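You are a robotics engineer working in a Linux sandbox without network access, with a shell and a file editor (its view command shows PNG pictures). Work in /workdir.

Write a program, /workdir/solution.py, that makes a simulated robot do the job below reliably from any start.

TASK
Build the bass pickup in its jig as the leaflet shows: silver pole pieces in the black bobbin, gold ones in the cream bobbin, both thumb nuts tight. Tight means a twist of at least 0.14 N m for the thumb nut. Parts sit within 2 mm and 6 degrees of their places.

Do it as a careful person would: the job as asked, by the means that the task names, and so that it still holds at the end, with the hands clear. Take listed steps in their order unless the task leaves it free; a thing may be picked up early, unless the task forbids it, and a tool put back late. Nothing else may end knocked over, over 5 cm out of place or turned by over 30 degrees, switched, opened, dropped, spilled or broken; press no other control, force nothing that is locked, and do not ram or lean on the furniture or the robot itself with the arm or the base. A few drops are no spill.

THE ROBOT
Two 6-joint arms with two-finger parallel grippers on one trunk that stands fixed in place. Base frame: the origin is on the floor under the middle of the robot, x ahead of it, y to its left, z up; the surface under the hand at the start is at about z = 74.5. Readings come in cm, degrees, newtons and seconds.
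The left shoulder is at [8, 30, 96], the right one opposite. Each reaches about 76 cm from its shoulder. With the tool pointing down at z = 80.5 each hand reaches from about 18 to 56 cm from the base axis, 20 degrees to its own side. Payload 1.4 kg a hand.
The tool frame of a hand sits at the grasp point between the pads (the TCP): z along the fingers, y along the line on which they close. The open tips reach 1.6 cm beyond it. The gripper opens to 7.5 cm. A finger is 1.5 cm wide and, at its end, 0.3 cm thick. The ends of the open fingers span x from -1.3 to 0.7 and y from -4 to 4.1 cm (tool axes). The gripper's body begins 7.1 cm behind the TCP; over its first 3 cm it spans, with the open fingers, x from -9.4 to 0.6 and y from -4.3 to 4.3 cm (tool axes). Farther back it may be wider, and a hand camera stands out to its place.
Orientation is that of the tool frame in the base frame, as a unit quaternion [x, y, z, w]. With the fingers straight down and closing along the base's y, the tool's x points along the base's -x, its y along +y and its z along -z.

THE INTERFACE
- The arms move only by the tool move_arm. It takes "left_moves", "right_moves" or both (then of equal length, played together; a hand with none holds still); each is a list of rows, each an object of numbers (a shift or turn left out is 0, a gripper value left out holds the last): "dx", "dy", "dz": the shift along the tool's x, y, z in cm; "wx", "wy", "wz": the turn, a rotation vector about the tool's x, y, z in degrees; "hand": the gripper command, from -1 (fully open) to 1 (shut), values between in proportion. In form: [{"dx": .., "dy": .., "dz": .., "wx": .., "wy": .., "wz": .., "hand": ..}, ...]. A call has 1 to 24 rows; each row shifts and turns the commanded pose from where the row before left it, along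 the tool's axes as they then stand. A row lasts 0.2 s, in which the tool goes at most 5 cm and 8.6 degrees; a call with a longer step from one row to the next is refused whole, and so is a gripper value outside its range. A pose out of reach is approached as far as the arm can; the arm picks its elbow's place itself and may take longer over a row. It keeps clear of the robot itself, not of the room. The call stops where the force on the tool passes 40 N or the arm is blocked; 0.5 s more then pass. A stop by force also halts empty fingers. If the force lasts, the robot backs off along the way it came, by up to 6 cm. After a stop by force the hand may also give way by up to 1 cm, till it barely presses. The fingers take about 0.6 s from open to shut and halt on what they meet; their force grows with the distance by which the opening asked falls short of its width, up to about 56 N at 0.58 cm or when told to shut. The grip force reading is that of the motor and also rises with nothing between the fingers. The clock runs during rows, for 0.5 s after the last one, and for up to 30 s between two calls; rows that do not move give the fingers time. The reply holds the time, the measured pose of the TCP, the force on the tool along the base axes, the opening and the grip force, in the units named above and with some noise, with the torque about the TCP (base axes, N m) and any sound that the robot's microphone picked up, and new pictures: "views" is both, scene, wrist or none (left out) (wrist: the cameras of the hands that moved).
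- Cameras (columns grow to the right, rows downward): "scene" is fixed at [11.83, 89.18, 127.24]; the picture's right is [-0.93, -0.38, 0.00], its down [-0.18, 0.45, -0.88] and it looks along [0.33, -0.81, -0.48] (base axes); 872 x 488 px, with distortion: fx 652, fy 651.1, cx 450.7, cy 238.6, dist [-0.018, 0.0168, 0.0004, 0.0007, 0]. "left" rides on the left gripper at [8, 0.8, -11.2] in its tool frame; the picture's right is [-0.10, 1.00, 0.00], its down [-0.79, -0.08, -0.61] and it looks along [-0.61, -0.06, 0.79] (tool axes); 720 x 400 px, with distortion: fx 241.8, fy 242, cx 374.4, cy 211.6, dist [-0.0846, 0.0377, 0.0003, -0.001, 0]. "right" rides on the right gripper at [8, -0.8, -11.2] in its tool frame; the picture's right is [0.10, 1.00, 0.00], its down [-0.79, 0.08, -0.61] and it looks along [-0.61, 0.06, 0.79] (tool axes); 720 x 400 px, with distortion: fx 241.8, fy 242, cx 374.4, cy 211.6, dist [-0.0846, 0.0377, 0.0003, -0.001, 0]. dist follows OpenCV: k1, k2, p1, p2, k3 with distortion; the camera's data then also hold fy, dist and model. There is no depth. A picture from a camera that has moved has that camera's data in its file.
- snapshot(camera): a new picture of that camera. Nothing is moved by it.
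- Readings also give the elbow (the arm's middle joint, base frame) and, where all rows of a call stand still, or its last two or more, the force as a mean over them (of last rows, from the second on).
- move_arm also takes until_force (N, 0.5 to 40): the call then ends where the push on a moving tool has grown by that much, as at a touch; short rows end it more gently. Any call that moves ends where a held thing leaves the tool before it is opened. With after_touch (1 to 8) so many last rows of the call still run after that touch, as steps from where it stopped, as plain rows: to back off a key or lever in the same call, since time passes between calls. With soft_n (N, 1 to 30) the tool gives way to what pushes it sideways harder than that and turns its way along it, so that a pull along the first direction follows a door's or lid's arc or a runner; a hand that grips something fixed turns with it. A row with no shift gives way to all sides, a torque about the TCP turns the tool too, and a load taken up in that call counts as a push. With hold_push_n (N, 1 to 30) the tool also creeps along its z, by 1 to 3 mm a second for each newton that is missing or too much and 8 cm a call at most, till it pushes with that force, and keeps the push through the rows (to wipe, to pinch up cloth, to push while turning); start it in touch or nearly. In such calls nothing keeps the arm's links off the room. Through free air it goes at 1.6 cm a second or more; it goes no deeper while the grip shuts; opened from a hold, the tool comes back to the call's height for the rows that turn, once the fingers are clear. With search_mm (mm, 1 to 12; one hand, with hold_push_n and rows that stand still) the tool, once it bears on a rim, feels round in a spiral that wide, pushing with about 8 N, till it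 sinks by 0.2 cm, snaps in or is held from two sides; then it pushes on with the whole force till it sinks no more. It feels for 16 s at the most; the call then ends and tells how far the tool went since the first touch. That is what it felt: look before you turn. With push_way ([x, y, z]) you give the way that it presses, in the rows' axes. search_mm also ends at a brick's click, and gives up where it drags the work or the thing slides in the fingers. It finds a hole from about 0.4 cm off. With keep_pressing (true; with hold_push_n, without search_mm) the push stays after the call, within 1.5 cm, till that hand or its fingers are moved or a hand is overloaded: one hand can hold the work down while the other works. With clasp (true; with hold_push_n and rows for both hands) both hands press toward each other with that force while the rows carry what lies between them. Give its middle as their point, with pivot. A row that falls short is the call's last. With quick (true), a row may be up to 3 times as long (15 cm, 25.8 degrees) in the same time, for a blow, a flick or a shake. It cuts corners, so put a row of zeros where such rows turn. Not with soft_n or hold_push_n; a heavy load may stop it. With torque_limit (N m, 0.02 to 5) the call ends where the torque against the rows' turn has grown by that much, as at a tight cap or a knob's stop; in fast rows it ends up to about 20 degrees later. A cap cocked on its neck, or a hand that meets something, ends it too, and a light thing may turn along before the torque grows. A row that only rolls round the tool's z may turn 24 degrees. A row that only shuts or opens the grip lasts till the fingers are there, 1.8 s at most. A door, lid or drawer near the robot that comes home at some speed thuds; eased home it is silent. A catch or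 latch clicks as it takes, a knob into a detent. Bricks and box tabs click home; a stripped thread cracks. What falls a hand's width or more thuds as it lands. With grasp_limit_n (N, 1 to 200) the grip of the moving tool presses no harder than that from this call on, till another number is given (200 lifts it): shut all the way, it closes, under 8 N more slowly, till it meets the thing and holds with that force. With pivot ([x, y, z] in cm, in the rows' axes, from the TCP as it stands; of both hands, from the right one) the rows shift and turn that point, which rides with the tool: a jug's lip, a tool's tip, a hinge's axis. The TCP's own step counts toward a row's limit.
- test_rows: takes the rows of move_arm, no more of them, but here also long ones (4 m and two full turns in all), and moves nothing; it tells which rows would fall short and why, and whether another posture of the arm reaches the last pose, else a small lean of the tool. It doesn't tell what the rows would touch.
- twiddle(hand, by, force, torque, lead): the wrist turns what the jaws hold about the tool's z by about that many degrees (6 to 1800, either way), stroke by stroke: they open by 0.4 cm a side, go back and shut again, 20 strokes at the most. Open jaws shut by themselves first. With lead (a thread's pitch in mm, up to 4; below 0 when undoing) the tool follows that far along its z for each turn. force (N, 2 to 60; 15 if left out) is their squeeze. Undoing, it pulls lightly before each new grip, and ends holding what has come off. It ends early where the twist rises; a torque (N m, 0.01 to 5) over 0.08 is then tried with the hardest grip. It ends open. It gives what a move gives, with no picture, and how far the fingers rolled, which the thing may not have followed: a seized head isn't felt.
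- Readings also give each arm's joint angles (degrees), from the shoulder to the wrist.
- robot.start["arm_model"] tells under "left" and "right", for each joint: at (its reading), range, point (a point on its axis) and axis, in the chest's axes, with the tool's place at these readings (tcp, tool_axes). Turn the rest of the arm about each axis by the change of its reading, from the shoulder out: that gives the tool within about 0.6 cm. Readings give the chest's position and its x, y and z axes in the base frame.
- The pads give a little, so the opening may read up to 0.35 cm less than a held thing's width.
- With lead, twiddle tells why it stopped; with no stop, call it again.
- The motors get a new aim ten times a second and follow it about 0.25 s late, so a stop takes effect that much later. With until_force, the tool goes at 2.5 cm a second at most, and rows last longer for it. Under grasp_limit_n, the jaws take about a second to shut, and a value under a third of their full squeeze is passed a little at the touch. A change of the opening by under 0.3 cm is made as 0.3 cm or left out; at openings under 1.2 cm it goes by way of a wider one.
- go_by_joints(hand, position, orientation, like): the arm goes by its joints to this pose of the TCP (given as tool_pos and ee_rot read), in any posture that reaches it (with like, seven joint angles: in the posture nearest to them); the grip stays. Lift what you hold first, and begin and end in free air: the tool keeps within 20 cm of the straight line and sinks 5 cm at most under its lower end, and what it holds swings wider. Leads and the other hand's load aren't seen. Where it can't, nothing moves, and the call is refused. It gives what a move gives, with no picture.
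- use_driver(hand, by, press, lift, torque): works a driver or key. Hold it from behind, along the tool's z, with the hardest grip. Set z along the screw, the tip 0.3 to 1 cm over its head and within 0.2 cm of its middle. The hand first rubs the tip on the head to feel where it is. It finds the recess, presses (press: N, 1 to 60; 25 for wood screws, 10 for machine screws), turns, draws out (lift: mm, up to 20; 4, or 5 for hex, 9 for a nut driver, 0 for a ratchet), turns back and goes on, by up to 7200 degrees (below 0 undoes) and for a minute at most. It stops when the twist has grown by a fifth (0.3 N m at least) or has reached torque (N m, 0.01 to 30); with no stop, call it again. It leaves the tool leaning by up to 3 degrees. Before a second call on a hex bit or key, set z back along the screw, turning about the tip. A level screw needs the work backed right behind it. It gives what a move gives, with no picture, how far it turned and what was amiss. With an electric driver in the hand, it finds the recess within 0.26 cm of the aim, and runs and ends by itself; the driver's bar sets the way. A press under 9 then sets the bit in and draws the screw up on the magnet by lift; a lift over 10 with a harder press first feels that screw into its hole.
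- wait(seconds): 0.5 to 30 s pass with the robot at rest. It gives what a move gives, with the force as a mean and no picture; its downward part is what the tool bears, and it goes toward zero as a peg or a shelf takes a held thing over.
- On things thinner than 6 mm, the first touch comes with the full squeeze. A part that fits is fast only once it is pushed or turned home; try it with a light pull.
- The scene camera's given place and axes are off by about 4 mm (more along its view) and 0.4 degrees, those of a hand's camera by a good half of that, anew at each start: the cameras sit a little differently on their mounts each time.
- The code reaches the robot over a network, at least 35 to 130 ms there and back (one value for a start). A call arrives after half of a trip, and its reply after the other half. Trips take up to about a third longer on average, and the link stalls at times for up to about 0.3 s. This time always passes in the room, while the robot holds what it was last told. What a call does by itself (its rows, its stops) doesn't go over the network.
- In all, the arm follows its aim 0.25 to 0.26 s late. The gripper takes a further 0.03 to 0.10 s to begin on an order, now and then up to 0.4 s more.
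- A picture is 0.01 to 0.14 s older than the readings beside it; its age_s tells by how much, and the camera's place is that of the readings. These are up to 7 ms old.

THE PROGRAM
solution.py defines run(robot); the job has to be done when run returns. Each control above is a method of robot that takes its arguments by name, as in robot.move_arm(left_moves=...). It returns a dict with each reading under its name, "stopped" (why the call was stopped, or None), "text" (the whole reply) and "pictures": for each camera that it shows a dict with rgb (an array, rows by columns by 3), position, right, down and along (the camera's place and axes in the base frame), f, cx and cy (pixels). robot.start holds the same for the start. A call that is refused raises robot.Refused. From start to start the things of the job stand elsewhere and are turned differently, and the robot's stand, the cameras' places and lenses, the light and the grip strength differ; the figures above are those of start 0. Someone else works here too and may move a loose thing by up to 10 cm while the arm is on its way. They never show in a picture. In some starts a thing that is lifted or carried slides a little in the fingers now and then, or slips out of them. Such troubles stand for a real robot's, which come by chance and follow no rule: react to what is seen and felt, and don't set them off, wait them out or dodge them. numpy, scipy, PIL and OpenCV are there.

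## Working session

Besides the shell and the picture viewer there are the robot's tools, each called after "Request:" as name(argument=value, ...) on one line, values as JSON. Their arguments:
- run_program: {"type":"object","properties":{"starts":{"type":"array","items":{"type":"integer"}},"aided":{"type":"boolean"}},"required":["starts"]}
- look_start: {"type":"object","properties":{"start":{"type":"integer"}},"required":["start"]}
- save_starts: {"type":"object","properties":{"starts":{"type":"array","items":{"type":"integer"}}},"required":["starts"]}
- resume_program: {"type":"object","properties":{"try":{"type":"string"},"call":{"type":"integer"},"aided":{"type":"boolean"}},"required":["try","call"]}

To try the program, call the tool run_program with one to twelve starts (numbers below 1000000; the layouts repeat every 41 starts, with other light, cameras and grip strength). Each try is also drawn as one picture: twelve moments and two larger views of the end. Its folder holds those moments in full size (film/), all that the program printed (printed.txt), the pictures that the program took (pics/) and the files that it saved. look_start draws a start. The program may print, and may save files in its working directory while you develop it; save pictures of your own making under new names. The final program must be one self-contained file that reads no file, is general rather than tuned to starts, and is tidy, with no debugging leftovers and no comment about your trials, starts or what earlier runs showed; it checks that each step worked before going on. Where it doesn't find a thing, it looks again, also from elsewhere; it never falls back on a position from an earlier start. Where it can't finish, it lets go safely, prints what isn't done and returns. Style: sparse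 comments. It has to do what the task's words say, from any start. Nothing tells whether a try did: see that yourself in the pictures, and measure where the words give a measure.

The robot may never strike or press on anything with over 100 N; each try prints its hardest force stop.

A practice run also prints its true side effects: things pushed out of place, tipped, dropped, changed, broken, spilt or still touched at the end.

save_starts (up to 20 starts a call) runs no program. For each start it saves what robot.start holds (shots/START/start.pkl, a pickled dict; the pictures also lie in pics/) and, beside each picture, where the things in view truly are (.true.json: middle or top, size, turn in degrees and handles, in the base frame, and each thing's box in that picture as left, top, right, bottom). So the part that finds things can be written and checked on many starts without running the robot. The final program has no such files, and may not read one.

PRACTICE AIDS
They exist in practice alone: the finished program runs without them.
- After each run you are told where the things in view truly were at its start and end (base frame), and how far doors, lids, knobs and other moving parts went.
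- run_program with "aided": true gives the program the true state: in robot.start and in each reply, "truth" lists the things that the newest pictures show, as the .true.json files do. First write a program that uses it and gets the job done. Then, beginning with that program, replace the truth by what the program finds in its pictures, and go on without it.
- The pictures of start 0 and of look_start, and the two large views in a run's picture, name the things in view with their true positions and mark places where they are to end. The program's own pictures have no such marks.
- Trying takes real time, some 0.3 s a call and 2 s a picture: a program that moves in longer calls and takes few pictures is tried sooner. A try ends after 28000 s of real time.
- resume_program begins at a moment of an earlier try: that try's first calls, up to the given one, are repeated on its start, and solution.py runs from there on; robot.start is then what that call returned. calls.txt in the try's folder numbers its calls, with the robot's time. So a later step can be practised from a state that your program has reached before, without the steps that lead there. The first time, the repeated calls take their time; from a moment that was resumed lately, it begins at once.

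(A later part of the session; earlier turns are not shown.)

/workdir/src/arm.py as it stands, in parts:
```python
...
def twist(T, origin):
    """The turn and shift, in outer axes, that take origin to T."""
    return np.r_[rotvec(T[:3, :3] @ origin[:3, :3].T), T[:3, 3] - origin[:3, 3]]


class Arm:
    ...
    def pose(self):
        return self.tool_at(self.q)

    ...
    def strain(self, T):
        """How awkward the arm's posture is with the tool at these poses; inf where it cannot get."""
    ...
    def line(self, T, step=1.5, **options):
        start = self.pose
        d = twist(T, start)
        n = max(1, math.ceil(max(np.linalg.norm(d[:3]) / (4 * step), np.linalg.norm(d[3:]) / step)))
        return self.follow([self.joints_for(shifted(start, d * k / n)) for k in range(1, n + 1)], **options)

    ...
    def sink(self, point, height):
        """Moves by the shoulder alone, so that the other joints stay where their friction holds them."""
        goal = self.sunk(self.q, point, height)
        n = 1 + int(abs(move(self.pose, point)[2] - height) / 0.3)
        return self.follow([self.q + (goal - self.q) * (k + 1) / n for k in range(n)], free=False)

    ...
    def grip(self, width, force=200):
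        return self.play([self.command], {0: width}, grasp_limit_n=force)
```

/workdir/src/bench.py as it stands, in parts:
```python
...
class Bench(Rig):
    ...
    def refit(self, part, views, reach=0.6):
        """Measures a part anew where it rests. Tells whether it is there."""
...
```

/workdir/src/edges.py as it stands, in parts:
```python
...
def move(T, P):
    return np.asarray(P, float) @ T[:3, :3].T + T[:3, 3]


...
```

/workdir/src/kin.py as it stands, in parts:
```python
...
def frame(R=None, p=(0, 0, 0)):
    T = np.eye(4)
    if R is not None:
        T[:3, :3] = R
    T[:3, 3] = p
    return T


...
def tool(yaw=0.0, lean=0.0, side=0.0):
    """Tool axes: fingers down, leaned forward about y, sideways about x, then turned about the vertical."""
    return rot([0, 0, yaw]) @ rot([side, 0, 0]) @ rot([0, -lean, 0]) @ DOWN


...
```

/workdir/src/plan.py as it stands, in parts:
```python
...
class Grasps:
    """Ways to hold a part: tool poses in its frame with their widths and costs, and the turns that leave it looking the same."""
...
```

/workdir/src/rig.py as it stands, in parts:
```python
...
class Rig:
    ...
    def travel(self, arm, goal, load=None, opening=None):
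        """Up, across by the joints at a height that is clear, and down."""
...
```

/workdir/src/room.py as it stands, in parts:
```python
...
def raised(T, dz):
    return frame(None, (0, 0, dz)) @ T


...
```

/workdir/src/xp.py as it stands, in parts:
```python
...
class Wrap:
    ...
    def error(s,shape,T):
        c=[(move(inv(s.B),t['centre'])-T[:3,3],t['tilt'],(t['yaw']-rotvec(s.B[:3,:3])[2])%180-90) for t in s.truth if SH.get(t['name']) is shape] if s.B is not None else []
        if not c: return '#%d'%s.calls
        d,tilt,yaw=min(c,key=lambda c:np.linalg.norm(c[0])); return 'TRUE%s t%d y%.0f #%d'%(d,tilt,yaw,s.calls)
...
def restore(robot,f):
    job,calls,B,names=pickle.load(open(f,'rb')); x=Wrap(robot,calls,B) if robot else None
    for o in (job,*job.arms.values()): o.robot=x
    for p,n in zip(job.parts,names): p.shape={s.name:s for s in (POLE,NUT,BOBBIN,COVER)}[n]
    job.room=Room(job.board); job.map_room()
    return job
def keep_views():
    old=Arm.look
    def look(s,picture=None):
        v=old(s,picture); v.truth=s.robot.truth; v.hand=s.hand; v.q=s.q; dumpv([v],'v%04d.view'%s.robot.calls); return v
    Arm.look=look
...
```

```bash
cd /workdir; cat src/rig.py src/bench.py
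```

```text
from plan import *

HANDS = tuple(SIDE)


class Trouble(Exception):
    """A step did not go as planned."""


def tools(yaws, leans, sides=(0.0,)):
    return np.array([frame(tool(*angles)) for angles in lattice(yaws, leans, sides)])


class Rig:
    """The robot at its table: both arms and the way from place to place."""

    def __init__(self, robot):
        self.robot = robot
        self.board = find_board(View(robot.start["pictures"]["scene"]))
        self.room = Room(self.board)
        self.arms = {hand: Arm(robot, hand, self.board) for hand in HANDS}
        for hand, arm in self.arms.items():
            arm.look(robot.start["pictures"][hand])
            arm.sync()
        self.busy = set(HANDS)

    def use(self, hand):
        """Gives this arm, with the other one out of the way."""
        for other in self.busy - {hand}:
            self.park(self.arms[other])
        self.busy = {hand}
        return self.arms[hand]

    def park(self, arm):
        s = SIDE[arm.hand]
        self.travel(arm, inv(self.board) @ frame(tool(40 * s, 0), (23, 44 * s, 99)))

    def travel(self, arm, goal, load=None, opening=None):
        """Up, across by the joints at a height that is clear, and down."""
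        start = arm.pose
        for height in np.arange(min(start[2, 3], goal[2, 3]), 32, 1.5):
            stops = [arm.joints_for(raised(T, max(height - T[2, 3], 0))) for T in (start, goal)]
            across = np.array([arm.tool_at(q) for q in self.between(arm, *stops, 3.0)])
            if self.room.clearance(across, max(arm.width, opening or 0), load).min() > 1.5:
                break
        path = [arm.q]
        for T in self.steps(start, max(height - start[2, 3], 0)):
            path.append(arm.joints_for(T))
        options = {} if opening is None else {"openings": {len(path) - 1: opening}, "grasp_limit_n": 200}
        path += self.between(arm, path[-1], stops[1], 7.0)
        path += [arm.joints_for(T) for T in self.steps(goal, max(height - goal[2, 3], 0))[-2::-1] + [goal]]
        stopped = arm.follow(path[1:], **options)
        if stopped:
            raise Trouble(stopped)

    @staticmethod
    def steps(T, rise):
        n = math.ceil(rise / 2.0)
        return [raised(T, rise * (k + 1) / n) for k in range(n)]

    @staticmethod
    def between(arm, a, b, step):
        span = np.linalg.norm(forward(arm.hand, a)[:3, 3] - forward(arm.hand, b)[:3, 3])
        n = max(1, math.ceil(max(np.abs(b - a).max(), 2 * span) / step))
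        return [a + (b - a) * (k + 1) / n for k in range(n)]

    def viewpoints(self, hand, target, distance, turn=0.0):
        """Poses from which the hand's camera has the target in free sight, the best first."""
        arm, back = self.arms[hand], inv(self.board)
        toward = np.asarray(target, float)[:2] - move(back, (6.0, 30.0 * SIDE[hand], 0))[:2]
        yaw, lean, far, row = lattice(np.arange(-60, 61, 15), np.arange(-20, 66, 5), [1, 1.2, 1.45, 1.75], [-0.3, -0.42, -0.55]).T
        T = np.tile(np.eye(4), (len(yaw), 1, 1))
        T[:, :3, :3] = Rotation.from_euler("ZY", np.c_[math.degrees(math.atan2(toward[1], toward[0])) + yaw, -lean], True).as_matrix() @ DOWN
        sight = np.einsum("nij,nj->ni", T[:, :3, :3] @ arm.mount[:3, :3], unit(np.c_[0 * row, row, 1 + 0 * row]))
        T[:, :3, 3] = target - distance * far[:, None] * sight - T[:, :3, :3] @ arm.mount[:3, 3]
        cost = 0.3 * arm.strain(T) + np.abs(yaw - turn) / 30 + 6 * (1 + sight[:, 2]) + 2.5 * (far - 1) + 3 * np.abs(row + 0.42)
        cost[self.room.clearance(T, FULL_OPENING) < 2.5] = np.inf
        order = [k for k in np.argsort(cost) if np.isfinite(cost[k])]
        return T[order], cost[order]

    def survey(self, distance=24.0):
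        """Pictures of the whole table from both hands."""
        targets = [(x, y, 0) for k, y in enumerate((-32, -16, 0, 16, 32)) for x in (-20, -7, 6)[::1 if k % 2 else -1]]
        options = {hand: [self.viewpoints(hand, target, distance) for target in targets] for hand in HANDS}
        costs = {hand: np.array([cost[0] if len(cost) else np.inf for _, cost in options[hand]]) for hand in HANDS}
        views = []
        for hand in HANDS:
            arm = self.use(hand)
            arm.grip(FULL_OPENING)
            for k in np.flatnonzero(costs[hand] < np.minimum(*costs.values()) + 1.5)[::int(SIDE[hand])]:
                self.travel(arm, options[hand][k][0][0])
                views.append(arm.look())
        return views
from rig import *

STOCK = ((COVER, 1), (BOBBIN, 2), (NUT, 2), (POLE, 8))


def truth(bench, shape, T): return bench.robot.error(shape, T)  # dev
class Part:
    def __init__(self, shape):
        self.shape, self.pose, self.tint, self.fitted = shape, None, None, False


def backed(T, distance):
    """The pose drawn back upward in the plane of its fingers."""
    return frame(None, distance * unit([0, 0, 1] - T[2, 1] * T[:3, 1])) @ T


def spread_in(R, turn, shift):
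    """A covariance of turns and shifts that are given along the axes R."""
    both = np.kron(np.eye(2), R)
    return both @ np.diag(np.r_[turn, shift]) ** 2 @ both.T


class Bench(Rig):
    """Finding, taking and setting down the parts."""

    def __init__(self, robot):
        super().__init__(robot)
        self.parts = [Part(shape) for shape, count in STOCK for _ in range(count)]
        self.studs = [frame(None, (0, y, PLATE + 0.65)) for y in (-STUD, STUD)]
        self.held, self.holder, self.in_hand, self.held_width = None, None, None, 0.0

    def things(self, but=None, near=None):
        found = [(p.shape, p.pose) for p in self.parts if p is not but and p is not self.held and p.pose is not None]
        return [(shape, T) for shape, T in found if near is None or np.linalg.norm(T[:3, 3] - near[:3, 3]) < shape.radius + 7]

    def map_room(self, but=None):
        self.room.update(self.things(but) + [(STUD_POST, T) for T in self.studs] + [RAILS_AT])

    def take_stock(self, views):
        """Looks in the views for the parts whose place is not known."""
        evidence = Evidence(views, self.board)
        for thing in self.things():
            evidence.explain(*thing)
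        for shape, _ in STOCK:
            missing = [p for p in self.parts if p.shape is shape and p.pose is None]
            for part, T in zip(missing, evidence.find(shape, len(missing), self.things()) if missing else []):
                part.pose, part.tint = T, evidence.colour(shape, T)
                note("found", shape.name, T[:3, 3], T[:3, 2], part.tint)
        self.map_room()

    def views_of(self, targets, distance, turns):
        """Pictures of the targets from these sides, by the hand that sees them better."""
        views = []
        for target, turn in zip(targets, turns):
            options = {hand: self.viewpoints(hand, target, distance, turn) for hand in HANDS}
            hand = min(HANDS, key=lambda h: np.min(options[h][1], initial=np.inf) + 1.5 * (h not in self.busy))
            if len(options[hand][0]):
                arm = self.use(hand)
                self.travel(arm, options[hand][0][0], opening=FULL_OPENING)
                views.append(arm.look())
        return views

    def look_for(self, part, place):
        """Seeks a part round the place where it was last, then all over the table."""
        part.pose = None
        self.map_room()
        place, views = np.r_[place[:2], 0.5], []
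        for shifts, distance, turns in (([(0, 0, 0)] * 2, 21, (-35, 35)), ([(7, 7, 0), (7, -7, 0), (-7, -7, 0), (-7, 7, 0)], 21, (0, 0, 0, 0))):
            views += self.views_of(place + shifts, distance, turns)
            self.take_stock(views)
            if part.pose is not None:
                return
        self.take_stock(views + self.survey())

    def refit(self, part, views, reach=0.6):
        """Measures a part anew where it rests. Tells whether it is there."""
        spread = spread_in(np.eye(3), (0.5, 0.5, 4), (reach / 2, reach / 2, 0.02))
        T, _, share = fit_part(part.shape, part.pose, spread, views, reach, self.things(part, part.pose))
        note("  refit", part.shape.name, "share %.2f" % share, twist(T, part.pose), [v.agree for v in views], truth(self, part.shape, T))
        if share > 0.3:
            part.pose = T
        return share > 0.3

    def spots(self, part, toward, count=5):
        """Free, flat places where a part can be set down."""
        self.map_room(part)
        size = part.shape.radius
        P = move(inv(self.board), lattice(np.arange(28, 54, 2.0), np.arange(-46, 47, 2.0), [FELT_HEIGHT]))
        ring = np.concatenate([circle(np.zeros(3), r, 16)[:, 0] for r in np.linspace(0.1, 1, 5)])
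        ground, around = support(P[:, 0], P[:, 1]), P[:, None] + ring * (size + 0.6)
        flat = np.ptp(support(around[..., 0], around[..., 1]), axis=1) < 0.01
        T = np.array([frame(None, (*p[:2], z)) for p, z in zip(P, ground)])
        free = flat & (ground < 0.1) & (self.room.gaps(T, ring * (size + 1.2), [1])[0] > -1.0)
        roomy = sum(np.maximum(self.room.gaps(T, ring * (size + more), [2])[0], -2) for more in (1, 3, 6))
        cost = np.linalg.norm(P - toward, axis=1) / 20 + np.abs(move(self.board, P)[:, 0] - 42) / 8 - roomy / 2 - ground
        chosen = []
        for k in np.flatnonzero(free)[np.argsort(cost[free])]:
            if len(chosen) < count and all(np.linalg.norm(T[k, :3, 3] - other[:3, 3]) > 12 for other in chosen):
                chosen.append(T[k])
        return chosen

    def rests(self, part, toward):
        """Poses in which the part may be set down on its way."""
        shape, headings = part.shape, turns([0, 0, 1], range(0, 360 if part.shape is NUT else 180, 30))
        ways = [np.eye(4), *(headings @ frame(LYING))] if shape in (POLE, NUT) else headings
        return [spot @ raised(way, -move(way, shape.points)[:, 2].min()) for spot in self.spots(part, toward) for way in ways]

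    def route(self, part, goal):
        """The first leg of a part's best way to its goal: the hand, its pose and width at the part, and where to go with it."""
        grasps = GRASPS[part.shape.name]
        self.map_room(part)

        def costs(at):
            return np.array([reach_costs(arm, self.room, grasps, at)[0] for arm in self.arms.values()])

        start, end = costs(part.pose) + [[0.3 * (hand not in self.busy)] for hand in HANDS], costs(goal)
        legs, targets, onward = (start + end + grasps.costs)[None], [goal], np.zeros(1)
        if legs.min() > REGRASP + 1:
            rests = self.rests(part, (part.pose[:3, 3] + goal[:3, 3]) / 2)
            there = np.array([costs(at) for at in rests])
            last = (there + end + grasps.costs).min((1, 2)) + REGRASP
            more = np.array([((c + there + grasps.costs).min((1, 2)) + last).min() for c in there]) + REGRASP
            legs, targets = np.r_[legs, start + there + grasps.costs], targets + rests
            onward = np.r_[0, np.minimum(last, more)]
        total = legs + onward[:, None, None]
        if not np.isfinite(total.min()):
            raise Trouble(f"no way to take the {part.shape.name}")
        leg, hand, k = np.unravel_index(total.argmin(), total.shape)
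        arm = self.arms[HANDS[hand]]
        note("route", part.shape.name, part.pose[:3, 3], arm.hand, "cost %.1f direct %.1f" % (total.min(), total[0].min()), "to", targets[leg][:3, 3], targets[leg][:3, 2], "G", rotvec(DOWN @ grasps.poses[k][:3, :3]), grasps.poses[k][:3, 3])
        return arm, reach_costs(arm, self.room, grasps, part.pose)[1][k], grasps.widths[k], targets[leg]

    def pick(self, part, arm, T, width):
        self.use(arm.hand)
        self.map_room(part)
        spare = next((s for s in (1.8, 1.4, 1.0) if self.room.gaps(T, finger_points(width + s), [1])[0] > 0), 0.8)
        grasp = inv(part.pose) @ T
        self.map_room()
        self.travel(arm, backed(T, part.shape.size[2] / 2 + 2.5), opening=width + spare)
        for k in range(6):
            if not self.refit(part, [arm.look()], 0.3 if k else 0.6):
                arm.line(backed(arm.pose, 3.0))
                self.look_for(part, part.pose[:3, 3])
                raise Trouble(f"the {part.shape.name} was not where it had been")
            T = part.pose @ grasp
            off = twist(T, arm.pose)
            note("  off", off, arm.q)
            if np.linalg.norm(off[3:5]) < 0.17 + 0.03 * k and abs(off[5]) < 0.11 + 0.03 * k:
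                break
            arm.line(T, 1.0)
        arm.grip(0, GRIP[part.shape.name])
        note("  closed", arm.width, width)
        if not width - 0.45 < arm.width < width + 0.3:
            arm.grip(width + spare)
            arm.line(backed(arm.pose, 3.0))
            self.look_for(part, part.pose[:3, 3])
            raise Trouble(f"the fingers missed the {part.shape.name}")
        view = arm.look()
        centred = frame(None, -view.tool[:3, 1] * move(inv(view.tool), part.pose[:3, 3])[1] * (part.shape in (POLE, NUT)))
        part.pose = centred @ part.pose
        self.refit(part, [view], 0.3)
        self.held, self.holder, self.in_hand, self.held_width = part, arm, inv(view.tool) @ part.pose, arm.width
        note("  in hand", self.in_hand[:3, 3], self.in_hand[:3, 2])
        self.map_room()
        self.check(arm.line(backed(arm.pose, 2.5), 1.0))

    def check(self, stopped=None):
        """Makes sure that the part is still in the hand."""
        if self.holder.width < self.held_width - 0.4 or stopped:
            raise Trouble(stopped or "the part slipped out")

    def see_held(self):
        """Measures where the part sits in the fingers; how far it is from the camera cannot be seen."""
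        arm, shape = self.holder, self.held.shape
        view = arm.look()
        T = view.tool @ self.in_hand
        sight = unit(T[:3, 3] - view.T[:3, 3])
        spread = spread_in(view.tool[:3, :3], (0.7, 1.0, 0.7), (0, 0, 0))
        spread[3:, 3:] = 0.12 ** 2 * (np.eye(3) - 0.97 * np.outer(sight, sight))
        T, _, share = fit_part(shape, T, spread, [view], 0.3, self.things(near=T))
        note("  held", shape.name, "share %.2f" % share, twist(inv(view.tool) @ T, self.in_hand), view.agree, truth(self, shape, T))
        self.in_hand = inv(view.tool) @ T
        return view

    def carry(self, target, height):
        """Brings the held part to this height over its target. Gives the pose that it is to take there."""
        arm, shape = self.holder, self.held.shape
        grasps = Grasps([(inv(self.in_hand), self.held_width, 0.0)], GRASPS[shape.name].alike)
        cost, T = reach_costs(arm, self.room, grasps, target, spare=0.4, least=-0.25)
        note("carry cost", cost)
        if not np.isfinite(cost[0]):
            raise Trouble(f"the {shape.name} sits badly in the hand")
        self.travel(arm, raised(T[0], height), move(self.in_hand, shape.points))
        self.check()
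        return T[0] @ self.in_hand

    def lower(self, pose):
        """Moves the held part onto this pose and lets go."""
        arm = self.holder
        for height in (0.6, -0.1):
            self.see_held()
            goal = raised(pose, height) @ inv(self.in_hand)
            self.check(arm.line(goal, 0.5, free=height > 0))
            note("  lower", twist(arm.pose, goal))
        self.release(pose)

    def release(self, pose, spare=0.8):
        arm, part = self.holder, self.held
        arm.grip(self.held_width + spare)
        part.pose, self.held = pose, None
        arm.line(backed(arm.pose, 2.5), 0.7)
        self.map_room()

    def fetch(self, part, goal):
        """Ends with the part in a hand that can put it at its goal."""
        for _ in range(5):
            arm, T, width, target = self.route(part, goal)
            self.pick(part, arm, T, width)
            if target is goal:
                return
            self.lower(self.carry(target, 1.5))
        raise Trouble(f"the {part.shape.name} cannot be taken the right way")


REGRASP = 2.0
GRIP = {"pole": 25, "nut": 25, "bobbin": 20, "cover": 15}
```

```bash
cd /workdir; cat src/job.py src/xp.py src/dbg.py src/mont.py tmp/sv.py; ls tmp runs shots | head -200
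```

```text
from bench import *

BOBBIN_TOP = PLATE + 1.3
TURNING = Grasps(round_grasps(2.15, (0.5, 1.5), (1.2, 1.4), 9.0, range(-30, 51, 5)), SPINS)


def squared(T, alike):
    """The one of a part's like poses that is turned least."""
    poses = T @ alike
    return poses[np.trace(poses, axis1=1, axis2=2).argmax()]


class Job(Bench):
    def find_studs(self):
        views = self.views_of([T[:3, 3] * [1, 0.5, 1] for T in self.studs for _ in range(2)], 15, (-40, 40, 40, -40))
        for k, T in enumerate(self.studs):
            self.studs[k], _, share = fit_part(STUD_POST, T, spread_in(np.eye(3), [0.1] * 3, (0.1, 0.1, 0.01)), views, 0.18, self.things(near=T))
            note("stud", self.studs[k][:3, 3], share, self.robot.plate())

    def see_in_jig(self, part, guesses):
        """Measures a part that has been let go in the jig. Each guess is a pose with its play; gives the name of the one that fits."""
        views = self.views_of([part.pose[:3, 3]] * 2, 16, (-40, 40))
        others = self.things(part, part.pose) + [RAILS_AT]
        fits = [(name, *fit_part(part.shape, T, spread_in(np.eye(3), turn, shift), views, 2 * max(shift), others)) for name, T, turn, shift in guesses]
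        name, T, _, share = max(fits, key=lambda fit: fit[3] - 0.12 * (fit[0] == "askew"))
        note("  in jig", name, T[:3, 3], rotvec(T[:3, :3]), " ".join("%s %.2f" % (f[0], f[3]) for f in fits), truth(self, part.shape, T))
        if share < 0.25:
            self.look_for(part, part.pose[:3, 3])
            raise Trouble(f"the {part.shape.name} is not where it was put")
        part.pose = T
        return name

    def shove(self, part, point, way, distance):
        """Pushes a part's side at this point with the tips of the shut fingers."""
        way, T = np.asarray(way, float), tools(np.arange(-180, 180, 15), np.arange(-40, 46, 10), np.arange(-50, 51, 10))
        tips = placed(T, TIP_POINTS)
        T[:, 2, 3] = point[2] - tips[..., 2].min(1)
        low = tips[..., 2] + T[:, 2, 3:] < move(part.pose, part.shape.points)[:, 2].max()
        ahead = np.where(low, tips @ way, -9)
        front = ahead > ahead.max(1, keepdims=True) - 0.06
        touch = (tips * front[..., None]).sum(1) / front.sum(1)[:, None]
        T[:, :2, 3] = point[:2] - touch[:, :2]
        start, end = (frame(None, s * way) @ T for s in (-0.45, distance))
        self.map_room(part)
        cost = np.array([arm.strain(T) + 1.5 * (hand not in self.busy) for hand, arm in self.arms.items()])
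        cost += 2 * (touch[:, 2] + T[:, 2, 3] - point[2]) + 2 * (1 + T[:, 2, 2])
        on = np.isfinite(cost).any(0)
        cost[:, on] += self.room.crowding(start[on], 0, 0) + self.room.crowding(T[on], 0, 0)
        if not np.isfinite(cost.min()):
            raise Trouble(f"no way to push the {part.shape.name}")
        hand, k = np.unravel_index(cost.argmin(), cost.shape)
        arm = self.use(HANDS[hand])
        self.map_room()
        self.travel(arm, raised(start[k], 2.0), opening=0.0)
        arm.look()
        arm.line(start[k], 0.7)
        arm.look()
        note("  shove", way, distance, cost.min(), rotvec(T[k, :3, :3] @ DOWN), twist(arm.pose, start[k]))
        if abs(arm.pose[2, 3] - T[k, 2, 3]) > 0.12:
            arm.line(start[k], 0.7)
        arm.line(end[k], 0.15, free=False)
        note("   end", twist(arm.pose, end[k]))
        arm.line(frame(None, -0.3 * way) @ arm.pose, 0.3)
        arm.line(raised(arm.pose, 2.5))

    def fit_bobbin(self, part, x):
        """Lays the bobbin on the rails a little short of its pocket and pushes it in."""
        seat = np.array([x, 0, PLATE + 0.65])
        if np.linalg.norm(part.pose[:3, 3] - seat) > 1.6:
            side = np.sign(min((move(inv(self.board), (6, 30 * s, 0))[1] for s in SIDE.values()), key=abs))
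            short = frame(None, seat + (-0.4 if x > 0 else -0.8, 0.35 * side, 0.35))
            self.fetch(part, short)
            self.lower(self.carry(short, 1.5))
        for _ in range(7):
            last = squared(part.pose, GRASPS["bobbin"].alike)
            u, v = last[:2, 3]
            guesses = [("seated", frame(None, seat), (0.2, 0.3, 0.4), (0.06, 0.06, 0.015)), ("askew", last, (2, 8, 3), (0.3, 0.3, 0.25)),
                       ("on both rails", frame(None, (u, v, seat[2] + 0.35)), (0.2, 0.3, 2), (0.3, 0.3, 0.015))]
            for s in (1, -1):
                guesses += [("on a side rail", frame(rot([0, 12 * s, 0]), (x - 0.35 * s, 0, seat[2] + 0.21)), (0.2, 1.5, 1), (0.22, 0.06, 0.03)),
                            ("on an end rail", frame(rot([2.3 * s, 0, 0]), (x, 0.3 * s, seat[2] + 0.17)), (0.2, 0.3, 0.4), (0.06, 0.2, 0.015))]
            state = self.see_in_jig(part, guesses)
            off = seat - part.pose[:3, 3]
            if state == "seated":
                return
            axis = int(state == "on an end rail" or state != "on a side rail" and abs(off[1]) > min(0.06, abs(off[0])))
            way = np.eye(3)[axis] * np.sign(off[axis])
            point = move(part.pose, -way * part.shape.size / 2)
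            self.shove(part, np.r_[point[:2], PLATE + 1.0], way, abs(off[axis]) + 0.45)
            part.pose[axis, 3] = seat[axis]
        raise Trouble("the bobbin will not drop into its pocket")

    def engage(self, pose, mouths, depth):
        """Lowers the held part from this pose, at which it just meets its mates at the mouths, till it is on or in them."""
        arm, shape, rim = self.holder, self.held.shape, mouths[0][2]
        self.see_held()
        self.check(arm.line(raised(pose, 0.55) @ inv(self.in_hand), 0.7))
        for _ in range(10):
            self.see_held()
            tips = move(self.in_hand @ inv(pose), mouths)
            middle = tips.mean(0)
            left = arm.aim(tips, mouths)
            arm.sink(middle, rim - 0.5)
            d1 = rim - move(arm.pose, middle)[2]
            if d1 > 0.15:
                arm.sink(middle, rim - depth - 0.15)
            self.check()
            view = arm.look()
            T = view.tool @ self.in_hand
            others = self.things(near=T)
            inside, _, s1 = fit_part(shape, frame(T[:3, :3], (*pose[:2, 3], T[2, 3])), spread_in(np.eye(3), [0.7] * 3, (0.04, 0.04, 0.3)), [view], 0.4, others)
            on_rim, _, s2 = fit_part(shape, frame(T[:3, :3], (*T[:2, 3], pose[2, 3])), spread_in(np.eye(3), [0.7] * 3, (0.2, 0.2, 0.03)), [view], 0.4, others)
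            felt, seen = pose[2, 3] - T[2, 3], pose[2, 3] - inside[2, 3]
            note("  peck left %.2f d1 %.2f felt %.2f seen %.2f" % (left, d1, felt, seen), "shares %.2f %.2f" % (s1, s2), "T", twist(T, pose), "rim", twist(on_rim, pose), "true", truth(self, shape, pose), arm.q)
            if felt > 0.3 and seen > 0.3:
                self.in_hand = inv(view.tool) @ inside
                return
            self.in_hand = inv(view.tool) @ on_rim
            arm.sink(move(self.in_hand @ inv(pose), mouths).mean(0), rim + 0.5)
        raise Trouble(f"the {shape.name} will not go on")

    def fit_pole(self, part, bobbin, y):
        mouth = move(bobbin.pose, (0, y, 0.65))
        goal = frame(None, mouth + (0, 0, 0.3))
        self.fetch(part, goal)
        pose = raised(self.carry(goal, 2.3), 0.8)
        self.engage(pose, [mouth], 0.7)
        self.release(raised(pose, -1.3), 0.6)
        self.see_in_jig(part, [("seated", part.pose, [0.5] * 3, (0.04, 0.04, 0.03)), ("proud", raised(part.pose, 0.6), [2] * 3, (0.05, 0.05, 0.3))])

    def fit_cover(self, part):
        a, b = (T[:3, 3] for T in self.studs)
        goal = frame(rot([0, 0, math.degrees(math.atan2(a[0] - b[0], b[1] - a[1]))]), (*(a + b)[:2] / 2, BOBBIN_TOP + 0.5))
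        self.fetch(part, goal)
        pose = raised(self.carry(goal, 2.3), 0.5)
        self.engage(pose, [a + (0, 0, 0.65), b + (0, 0, 0.65)], 0.7)
        self.release(raised(pose, -1.3))
        self.see_in_jig(part, [("seated", part.pose, [0.3] * 3, (0.06, 0.06, 0.03)), ("askew", raised(part.pose, 0.7), [4] * 3, (0.2, 0.2, 0.4))])

    def start_nut(self, part, stud):
        goal = raised(stud, 1.55)
        self.fetch(part, goal)
        pose = raised(self.carry(goal, 2.0), 0.6)
        self.engage(pose, [stud[:3, 3] + (0, 0, 0.65)], 0.6)
        self.release(raised(pose, -0.6))

    def tighten(self, part):
        self.map_room(part)
        seat, best = frame(None, (*part.pose[:2, 3], 4.1)), (-np.inf,)
        for hand, arm in self.arms.items():
            cost, T = all_costs(arm, self.room, TURNING, seat, 0.9)
            for steps in range(2, 13):
                runs = np.array([np.roll(cost, -k, 0) for k in range(steps + 1)])
                worth = math.log(steps) - 0.25 * runs.max(0) - 0.25 * runs.mean(0) - 0.3 * TURNING.costs
                first, k = np.unravel_index(worth.argmax(), worth.shape)
                if worth[first, k] > best[0]:
                    best = (worth[first, k], hand, [T[(first + n) % len(SPINS), k] for n in range(steps, -1, -1)])
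        _, hand, stroke = best
        arm, turned = self.use(hand), 0.0
        note("tighten", hand, len(stroke), best[0], rotvec(stroke[0][:3, :3] @ DOWN), rotvec(stroke[-1][:3, :3] @ DOWN))
        self.map_room()
        self.travel(arm, raised(stroke[0], 3.0), opening=3.1)
        arm.look()
        count = 0
        while turned < 7.3 * 360:
            height = max(0.4 - 0.07 * turned / 360, 0)
            arm.line(raised(stroke[0], height))
            if count % 4 == 0 or count < 3:
                view = arm.look()
                self.refit(part, [view], 0.3)
            if np.linalg.norm(twist(raised(stroke[0], height), arm.pose)[3:]) > 0.17:
                arm.line(raised(stroke[0], height))
            start = arm.pose
            arm.grip(0, 33)
            path = [arm.joints_for(raised(T, height - 0.2)) for T in stroke]
            arm.follow([q for a, b in zip(path, path[1:]) for q in ((a + b) / 2, b)], free=False)
            turned -= twist(arm.pose, start)[2]
            r = arm.reply
            note("  stroke", count, "%.0f" % turned, r[hand + "_wrist_torque"], r[hand + "_ft_force"], arm.width, r[hand + "_grip_force"], twist(start, raised(stroke[0], height))[3:], twist(arm.pose, raised(stroke[-1], height))[2:], path[-1] - arm.q)
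            arm.grip(3.1)
            if count % 4 == 0 or count < 3:
                arm.look()
            arm.follow([arm.joints_for(raised(T, height + 0.1)) for T in stroke[-2:0:-1]])
            part.pose, count = raised(seat, height), count + 1
        arm.line(backed(arm.pose, 3.0))
import sys,pickle,time,os,traceback
from dbg import *
from job import *
class Wrap:
    """practice wrapper: counts calls, keeps the newest truth"""
    def __init__(s,robot,calls=0,B=None):
        s.robot=robot; s.start=robot.start; s.calls=calls; s.truth=robot.start.get('truth') or []; s.Refused=robot.Refused; s.B=B; s.time=0; s.pics=0
        s.out=sys.stdout; sys.stdout=open('log.txt','w',buffering=1); s.note_truth()
        for name in ('move_arm','snapshot','go_by_joints','twiddle','wait','test_rows'):
            def wrap(f,name=name):
                def g(**kw):
                    r=f(**kw); s.calls+=1; s.last=r; s.time=r.get('time_s',s.time); s.pics+=name=='snapshot'
                    if r.get('truth'): s.truth=r['truth']; s.note_truth()
                    if r.get('stopped'): print('!! stopped',r['stopped'],s.calls)
                    if 'sound' in r.get('text',''): print('!! ',[l for l in r['text'].split('\n') if 'sound' in l],s.calls)
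                    return r
                return g
            setattr(s,name,wrap(getattr(robot,name)))
    def note_truth(s):
        if s.B is None and any(t['name']=='pickup kit board' for t in s.truth): s.B=true_board(s.truth)
    def error(s,shape,T):
        c=[(move(inv(s.B),t['centre'])-T[:3,3],t['tilt'],(t['yaw']-rotvec(s.B[:3,:3])[2])%180-90) for t in s.truth if SH.get(t['name']) is shape] if s.B is not None else []
        if not c: return '#%d'%s.calls
        d,tilt,yaw=min(c,key=lambda c:np.linalg.norm(c[0])); return 'TRUE%s t%d y%.0f #%d'%(d,tilt,yaw,s.calls)
    def plate(s):
        return [(move(inv(s.B),t['centre']),t['yaw']) for t in s.truth if t['name']=='pickup baseplate']
def save(job,name):
    x=job.robot; room=job.room; job.room=None
    for o in (job,*job.arms.values()): o.robot=None
    for a in job.arms.values(): a.reply={k:v for k,v in a.reply.items() if k!='pictures'}
    pickle.dump((job,x.calls,x.B,[p.shape.name for p in job.parts]),open(name+'.state','wb'))
    for o in (job,*job.arms.values()): o.robot=x
    job.room=room; print('=== saved',name,'call',x.calls,'time',x.time,'pics',x.pics)
def restore(robot,f):
    job,calls,B,names=pickle.load(open(f,'rb')); x=Wrap(robot,calls,B) if robot else None
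    for o in (job,*job.arms.values()): o.robot=x
    for p,n in zip(job.parts,names): p.shape={s.name:s for s in (POLE,NUT,BOBBIN,COVER)}[n]
    job.room=Room(job.board); job.map_room()
    return job
def keep_views():
    old=Arm.look
    def look(s,picture=None):
        v=old(s,picture); v.truth=s.robot.truth; v.hand=s.hand; v.q=s.q; dumpv([v],'v%04d.view'%s.robot.calls); return v
    Arm.look=look
def dumpv(views,f):
    imgs=[v.img for v in views]
    for v in views: v.img=None
    pickle.dump(views,open(f,'wb'))
    for v,i in zip(views,imgs): v.img=i
def loadv(f):
    V=pickle.load(open(f,'rb'))
    for v in (V if isinstance(V,list) else [V]): v.img=cv2.GaussianBlur(v.rgb.astype(np.float32),(0,0),.6)
    return V
from shapes import *
from mont import *
np.set_printoptions(precision=2,suppress=True,linewidth=220)
def overlay(view,items,centre,half=3.0,size=240,others=(),g=.7,raw=False):
    """zoomed crop round a world point with the model edges drawn"""
    c=view.project(np.array(centre,float)); r=half*view.f[0]/np.linalg.norm(np.array(centre)-view.T[:3,3]); k=size/(2*r)
    M=np.array([[k,0,size/2-k*c[0]],[0,k,size/2-k*c[1]]])
    im=cv2.warpAffine(view.rgb[...,::-1],M,(size,size),flags=cv2.INTER_CUBIC); im=(255*(im/255.)**g).astype(np.uint8)
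    if not raw:
      for shape,T in items:
        for a in visible_edges(shape,T,view,others)[1]:
            p=M@np.r_[a,1]
            if abs(p).max()<2000: cv2.circle(im,tuple(np.int32(p*8)),8,(255,0,255),-1,cv2.LINE_AA,3)
    return im
def ang(T):
    return np.r_[T[:3,3],rotvec(T[:3,:3])]
SH={'wound bobbin':BOBBIN,'pole piece':POLE,'thumb nut':NUT,'bass pickup cover':COVER}
def true_board(items):
    b=[t for t in items if t['name']=='pickup kit board'][0]
    return frame(rot([0,0,b['yaw']+90]),(*b['centre'][:2],75.4))
def truth_of(V):
    seen={}; B=true_board([t for v in V for t in v.truth])
    for v in V:
        for t in v.truth:
            if t['name'] in SH:
                c=np.array(t['centre']); k=[k for k in seen if k[0]==t['name'] and np.linalg.norm(np.array(k[1])-c)<.8]
                seen[k[0] if k else (t['name'],tuple(c))]=t
    return [(SH[t['name']],move(inv(B),t['centre']),t['tilt']) for t in seen.values()]
import cv2, numpy as np, pickle, sys
def load(f):
    if f.endswith('.pkl'): return pickle.load(open(f,'rb'))['rgb'][...,::-1].copy()
    return cv2.imread(f)
def mont(ims,cols,out='/workdir/tmp/m.png',scale=1,labels=None):
    ims=[cv2.resize(i,None,fx=scale,fy=scale,interpolation=cv2.INTER_CUBIC if scale>1 else cv2.INTER_AREA) if scale!=1 else i.copy() for i in ims]
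    h=max(i.shape[0] for i in ims); w=max(i.shape[1] for i in ims)
    rows=-(-len(ims)//cols); M=np.zeros((rows*h,cols*w,3),np.uint8)
    for k,i in enumerate(ims):
        if labels: cv2.putText(i,str(labels[k]),(4,16),0,.55,(0,255,255),1,cv2.LINE_AA)
        M[k//cols*h:k//cols*h+i.shape[0],k%cols*w:k%cols*w+i.shape[1]]=i
    cv2.imwrite(out,M)
if __name__=='__main__':
    mont([load(f) for f in sys.argv[3:]],int(sys.argv[1]),scale=float(sys.argv[2]),labels=[f.split('/')[-1] for f in sys.argv[3:]])
def crop(f,x0,y0,x1,y1,g=1.0):
    im=load(f)[y0:y1,x0:x1]
    return (255*(im/255.)**g).astype(np.uint8)
import sys; sys.path.insert(0,'/workdir/src')
from xp import *
# sv.py run centre half cols calls...
run=sys.argv[1]; c=eval(sys.argv[2]); half=float(sys.argv[3]); cols=int(sys.argv[4])
mont([overlay(loadv('/workdir/runs/%s/v%04d.view'%(run,int(k)))[0],[],c,half,1320//cols if cols>2 else 500,raw=True) for k in sys.argv[5:]],cols,labels=sys.argv[5:])
runs:
004_start30
005_start0
006_start0
007_start0
008_start0
009_start0
010_start0
011_start0
011_start1
012_start0
013_start0
014_start0
015_start0
016_start0
017_start1
018_start1
019_start1
020_start1
021_start0
022_start2
023_start2
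024_start0
025_start0
025_start8
026_start1
026_start10
026_start15
026_start19
026_start21
026_start25
026_start29
026_start33
026_start35
026_start4
026_start40
026_start8
027_start1
027_start21
027_start23
027_start29
027_start40
027_start8
028_start0
029_start0
029_start5
030_start0
031_start0
032_start0

shots:
0
1
10
11
12
13
14
15
16
17
18
19
2
20
21
22
23
24
25
26
27
28
29
3
30
31
32
33
34
35
36
37
38
39
4
40
41
42
43
5
6
7
8
9

tmp:
V0.pkl
a.png
a.py
b.png
ba.pkl
ba.py
c.png
cache.py
det.py
err.py
err2.py
f1.py
f2.py
f3.py
far.py
hy.py
inst.pkl
known_1.pkl
known_10.pkl
known_15.pkl
known_19.pkl
known_21.pkl
known_23.pkl
known_25.pkl
known_29.pkl
known_33.pkl
known_35.pkl
known_4.pkl
known_40.pkl
known_8.pkl
lag.py
lag2.py
m.png
o1
o2
p.py
pl.py
r1.py
r2.py
r3.py
sv.py
t2.py
t_board.py
t_fit.py
t_kal.py
tab.py
tune.py
vv.py
```

View /workdir/start0/pics/000_scene.png

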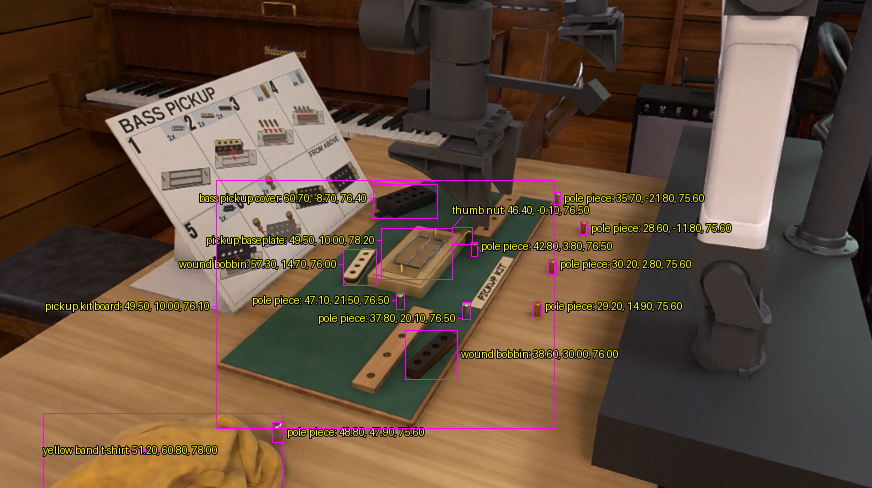

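```bash
cd /workdir; cat runs/032_start0/log.txt | cut -c1-260; echo; cat runs/031_start0/log.txt | cut -c1-260; ls runs/032_start0; tail -5 runs/032_start0/calls.txt | cut -c1-200
```

```text
route bobbin [-10.9   20.     0.63] left cost 1.1 direct 1.1 to [-1.99  0.35  3.3 ] [0. 0. 1.] G [ -5.89  -5.89 -89.86] [-0.   -0.16  1.37]
  refit bobbin share 0.56 [ 0.09  0.16 -0.19 -0.02 -0.   -0.01] [379] TRUE[ 0.02  0.   -0.03] t0 y-11 #105
  off [-0.06  0.01 -0.17 -0.    0.17 -3.09] [ -4.54  24.05 116.92  41.14  -6.32 -98.19]
  refit bobbin share 0.54 [-0.02  0.19  0.23  0.   -0.01 -0.01] [313] TRUE[ 0.02  0.01 -0.02] t0 y-11 #107
  off [-0.02 -0.01  0.27 -0.   -0.02  0.08] [ -4.17  28.92 118.82  34.71  -6.29 -98.8 ]
  closed 2.13 2.2
  refit bobbin share 0.58 [-0.05  0.09 -0.04 -0.01 -0.01 -0.  ] [373] TRUE[0.02 0.02 0.09] t0 y-12 #109
  in hand [-0.02 -0.03  1.31] [-0.13  0.   -0.99]
carry cost [1.01]
  held bobbin share 0.47 [ 0.06 -0.25  0.09  0.01  0.01  0.01] 224 TRUE[ 0.01 -0.02  0.  ] t1 y0 #112
  lower [ 0.04 -0.07 -0.04  0.12 -0.06  0.28]
  held bobbin share 0.46 [-0.06  0.11  0.08 -0.01  0.01 -0.  ] 217 TRUE[ 0.04 -0.02  0.09] t0 y0 #114
  lower [ 0.06  0.08 -0.04  0.12 -0.06  0.07]
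  in jig on both rails [-1.88  0.33  3.29] [-0.03 -0.13 -0.24] seated 0.10 askew 0.55 on both rails 0.53 on a side rail 0.16 on an end rail 0.19 on a side rail 0.16 on an end rail 0.19 TRUE[-0.02 -0.03  0.01] t0 y0 #121
  shove [-0. -1. -0.] 0.7760846351700822 0.6000000000000005 [ 0.  0. 60.] [ 0.23  0.58  0.14 -0.13  0.04 -0.24]
   end [ 0.04  0.43  0.35  0.09  0.3  -0.15]
  in jig on a side rail [-1.67 -0.04  3.15] [-0.01 12.44  0.01] seated 0.17 askew 0.32 on both rails 0.30 on a side rail 0.55 on an end rail 0.19 on a side rail 0.12 on an end rail 0.17 TRUE[-0.03 -0.06  0.05] t15 y0 #133
  shove [1. 0. 0.] 0.9330240831768359 0.60487407998069 [  -0.   -0. -135.] [ 0.22  0.12 -0.11  0.02  0.01 -0.04]
   end [ 0.33  0.3  -0.48 -0.25 -0.13 -0.09]
  in jig askew [-1.07 -0.02  3.06] [-0.27  4.44 -0.15] seated 0.19 askew 0.61 on both rails 0.30 on a side rail 0.31 on an end rail 0.37 on a side rail 0.32 on an end rail 0.41 TRUE[-0.13  0.02  0.04] t11 y0 #144
Traceback (most recent call last):
  File "solution.py", line 8, in run
    j.fit_bobbin(black,-ROW); save(j,'black')
    ~~~~~~~~~~~~^^^^^^^^^^^^
  File "/workdir/src/job.py", line 89, in fit_bobbin
    self.shove(part, np.r_[point[:2], PLATE + 1.0], way, abs(off[axis]) + 0.45)
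    ~~~~~~~~~~^^^^^^^^^^^^^^^^^^^^^^^^^^^^^^^^^^^^^^^^^^^^^^^^^^^^^^^^^^^^^^^^^
  File "/workdir/src/job.py", line 50, in shove
    raise Trouble(f"no way to push the {part.shape.name}")
rig.Trouble: no way to push the bobbin

route bobbin [-10.9   20.     0.63] left cost 1.1 direct 1.1 to [-1.99  0.35  3.3 ] [0. 0. 1.] G [ -5.89  -5.89 -89.86] [-0.   -0.16  1.37]
  refit bobbin share 0.55 [ 0.13  0.13 -0.02 -0.02 -0.01 -0.01] [375] TRUE[ 0.01  0.   -0.03] t0 y-11 #105
  off [ 0.21 -0.02  0.26  0.03  0.21 -3.02] [ -4.49  24.06 117.09  41.02  -6.49 -98.5 ]
  refit bobbin share 0.55 [-0.02  0.24 -0.03 -0.01 -0.01 -0.01] [320] TRUE[ 0.02  0.01 -0.02] t0 y-11 #107
  off [ 0.14 -0.12 -0.12  0.03  0.07  0.12] [ -4.31  28.96 118.76  34.79  -6.3  -98.3 ]
  closed 2.13 2.2
  refit bobbin share 0.59 [-0.06  0.12 -0.17 -0.07  0.01 -0.01] [368] TRUE[-0.01 -0.   -0.01] t0 y-12 #109
  in hand [-0.05 -0.03  1.12] [-0.13  0.   -0.99]
carry cost [1.21]
  held bobbin share 0.43 [0.1  0.04 0.1  0.   0.01 0.01] 226 TRUE[0.01 0.01 0.01] t0 y0 #112
  lower [ 0.02  0.23 -0.28  0.   -0.02 -0.37]
  held bobbin share 0.45 [ 0.   -0.07  0.04 -0.01  0.    0.  ] 217 TRUE[ 0.04 -0.03  0.01] t0 y0 #114
  lower [-0.09 -0.19  0.01  0.21  0.    0.24]
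  in jig [-1.81  0.26  3.29] [-0.34 -1.3  -0.32] share 0.50 TRUE[0.01 0.04 0.01] t0 y0 #121
  shove [-0. -1. -0.] 0.7143920306403916 0.6000000000000005 [ 0.  0. 60.] [ 0.14  0.29  0.12  0.    0.1  -0.17]
   end [ 0.14  0.43  0.52  0.02  0.33 -0.23]
  in jig [-1.79 -0.05  2.88] [-0.7  -4.96 -0.11] share 0.35 TRUE[0.19 0.05 0.32] t15 y0 #133
  shove [1. 0. 0.] 1.0460057860240752 0.3000000000000007 [  -0.   -0. -120.] [ 0.33  0.61 -0.11 -0.01  0.11 -0.09]
   end [ 0.27  0.54 -0.52 -0.2  -0.2  -0.38]
  in jig [-1.02 -0.01  2.97] [-0.14 -9.44  0.11] share 0.44 TRUE[-0.08  0.01 -0.07] t0 y0 #144
Traceback (most recent call last):
  File "solution.py", line 8, in run
    j.fit_bobbin(black,-ROW); save(j,'black')
    ~~~~~~~~~~~~^^^^^^^^^^^^
  File "/workdir/src/job.py", line 82, in fit_bobbin
    self.shove(part, np.r_[point[:2], PLATE + 1.0], way, abs(off[axis]) + 0.45)
    ~~~~~~~~~~^^^^^^^^^^^^^^^^^^^^^^^^^^^^^^^^^^^^^^^^^^^^^^^^^^^^^^^^^^^^^^^^^
  File "/workdir/src/job.py", line 49, in shove
    raise Trouble(f"no way to push the {part.shape.name}")
rig.Trouble: no way to push the bobbin
calls.txt
film
film.png
log.txt
pics
printed.txt
solution.py
v0105.view
v0107.view
v0109.view
v0112.view
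v0114.view
v0119.view
v0121.view
v0123.view
v0125.view
v0131.view
v0133.view
v0135.view
v0137.view
v0142.view
v0144.view
140 216.8 s move_arm
141 219.9 s move_arm
142 220.0 s snapshot
143 223.5 s move_arm
144 223.6 s snapshot
```

```bash
cd /workdir; python3 tmp/sv.py 032_start0 "(0,0,3)" 7 3 121 131 133 137 142 144
```

```text
(no output)
```

View /workdir/tmp/m.png

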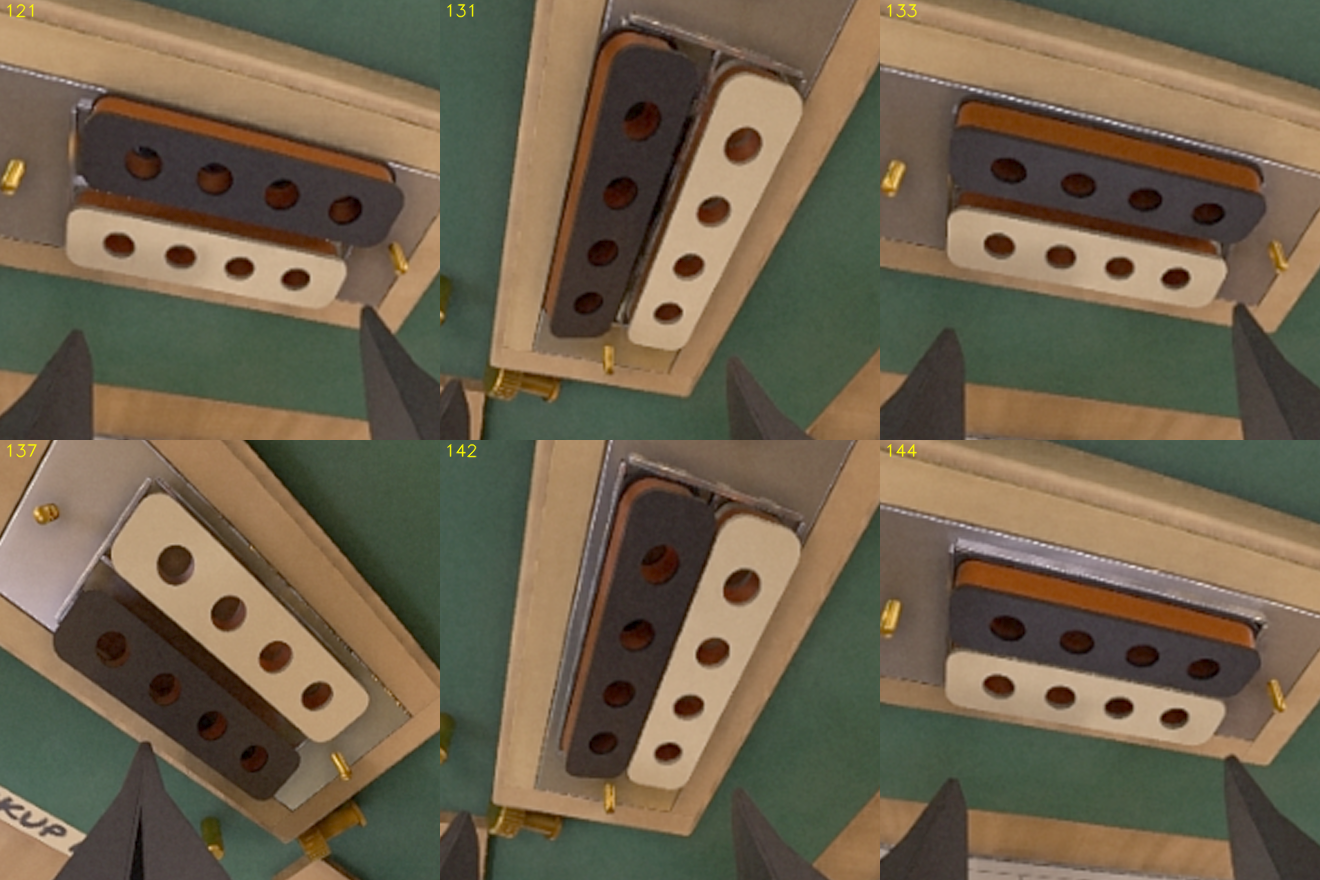

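```bash
cd /workdir; cat > solution.py <<'EOF'
import sys
sys.path.insert(0,'/workdir/src')
from xp import *
def G_of(lean,d):
    R=tool(0,lean); t=math.tan(math.radians(lean))
    return frame(R,np.array([(d*t-d/t)/2,0,0.65-d])-R@[0.65,0,1.6])
def run(robot):
    j=restore(robot,'/workdir/runs/030_start0/cream.state'); keep_views()
    try:
        black,cream=sorted((p for p in j.parts if p.shape is BOBBIN),key=lambda p:p.tint)
        arm=j.use('left'); part=black
        for lean,d,force in ((40,.45,10),(40,.25,10),(30,.3,10),(45,.4,25),(35,.4,5)):
            g=Grasps([(G_of(lean,d),5.0,0)],GRASPS['bobbin'].alike)
            T=part.pose@g.alike@g.poses[0]; c=np.where(T[:,2,2]<0,arm.strain(T),np.inf); k=c.argmin(); G=g.alike[k]@g.poses[0]
            print('== lean',lean,d,force,c)
            j.travel(arm,raised(part.pose@G,2.5),opening=5.35)
            j.refit(part,[arm.look()])
            arm.line(raised(part.pose@G,d+.5)); j.refit(part,[arm.look()],.3)
            T=part.pose@G; tips=np.array([(0.65,s*2.85,1.6) for s in (1,-1)])
            print('aim',arm.aim(tips,move(raised(T,d),tips),0.08))
            arm.sink(tips.mean(0),move(T,tips)[:,2].mean()); v=arm.look()
            print(' at',twist(arm.pose,T),arm.width,arm.reply['left_ft_force'],j.robot.error(BOBBIN,part.pose))
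            arm.grip(0,force); arm.look()
            print(' shut',twist(arm.pose,T),arm.width,arm.reply['left_ft_force'],arm.reply['left_grip_force'],j.robot.error(BOBBIN,part.pose))
            H=inv(arm.pose)@part.pose; T0=arm.pose
            arm.line(raised(T0,2.5),1.0); arm.look()
            print(' up',arm.width,j.robot.error(BOBBIN,arm.pose@H))
            arm.line(frame(None,(3,3,4))@T0,3.0); arm.line(raised(T0,1),3.0); arm.look()
            print(' shaken',arm.width,j.robot.error(BOBBIN,arm.pose@H))
            arm.line(raised(T0,0.0),.5,free=False); arm.grip(5.35); arm.line(raised(arm.pose,2.5)); j.refit(part,[arm.look()])
    except Exception: traceback.print_exc(file=sys.stdout)
    sys.stdout=j.robot.out
EOF
```

```text
(no output)
```

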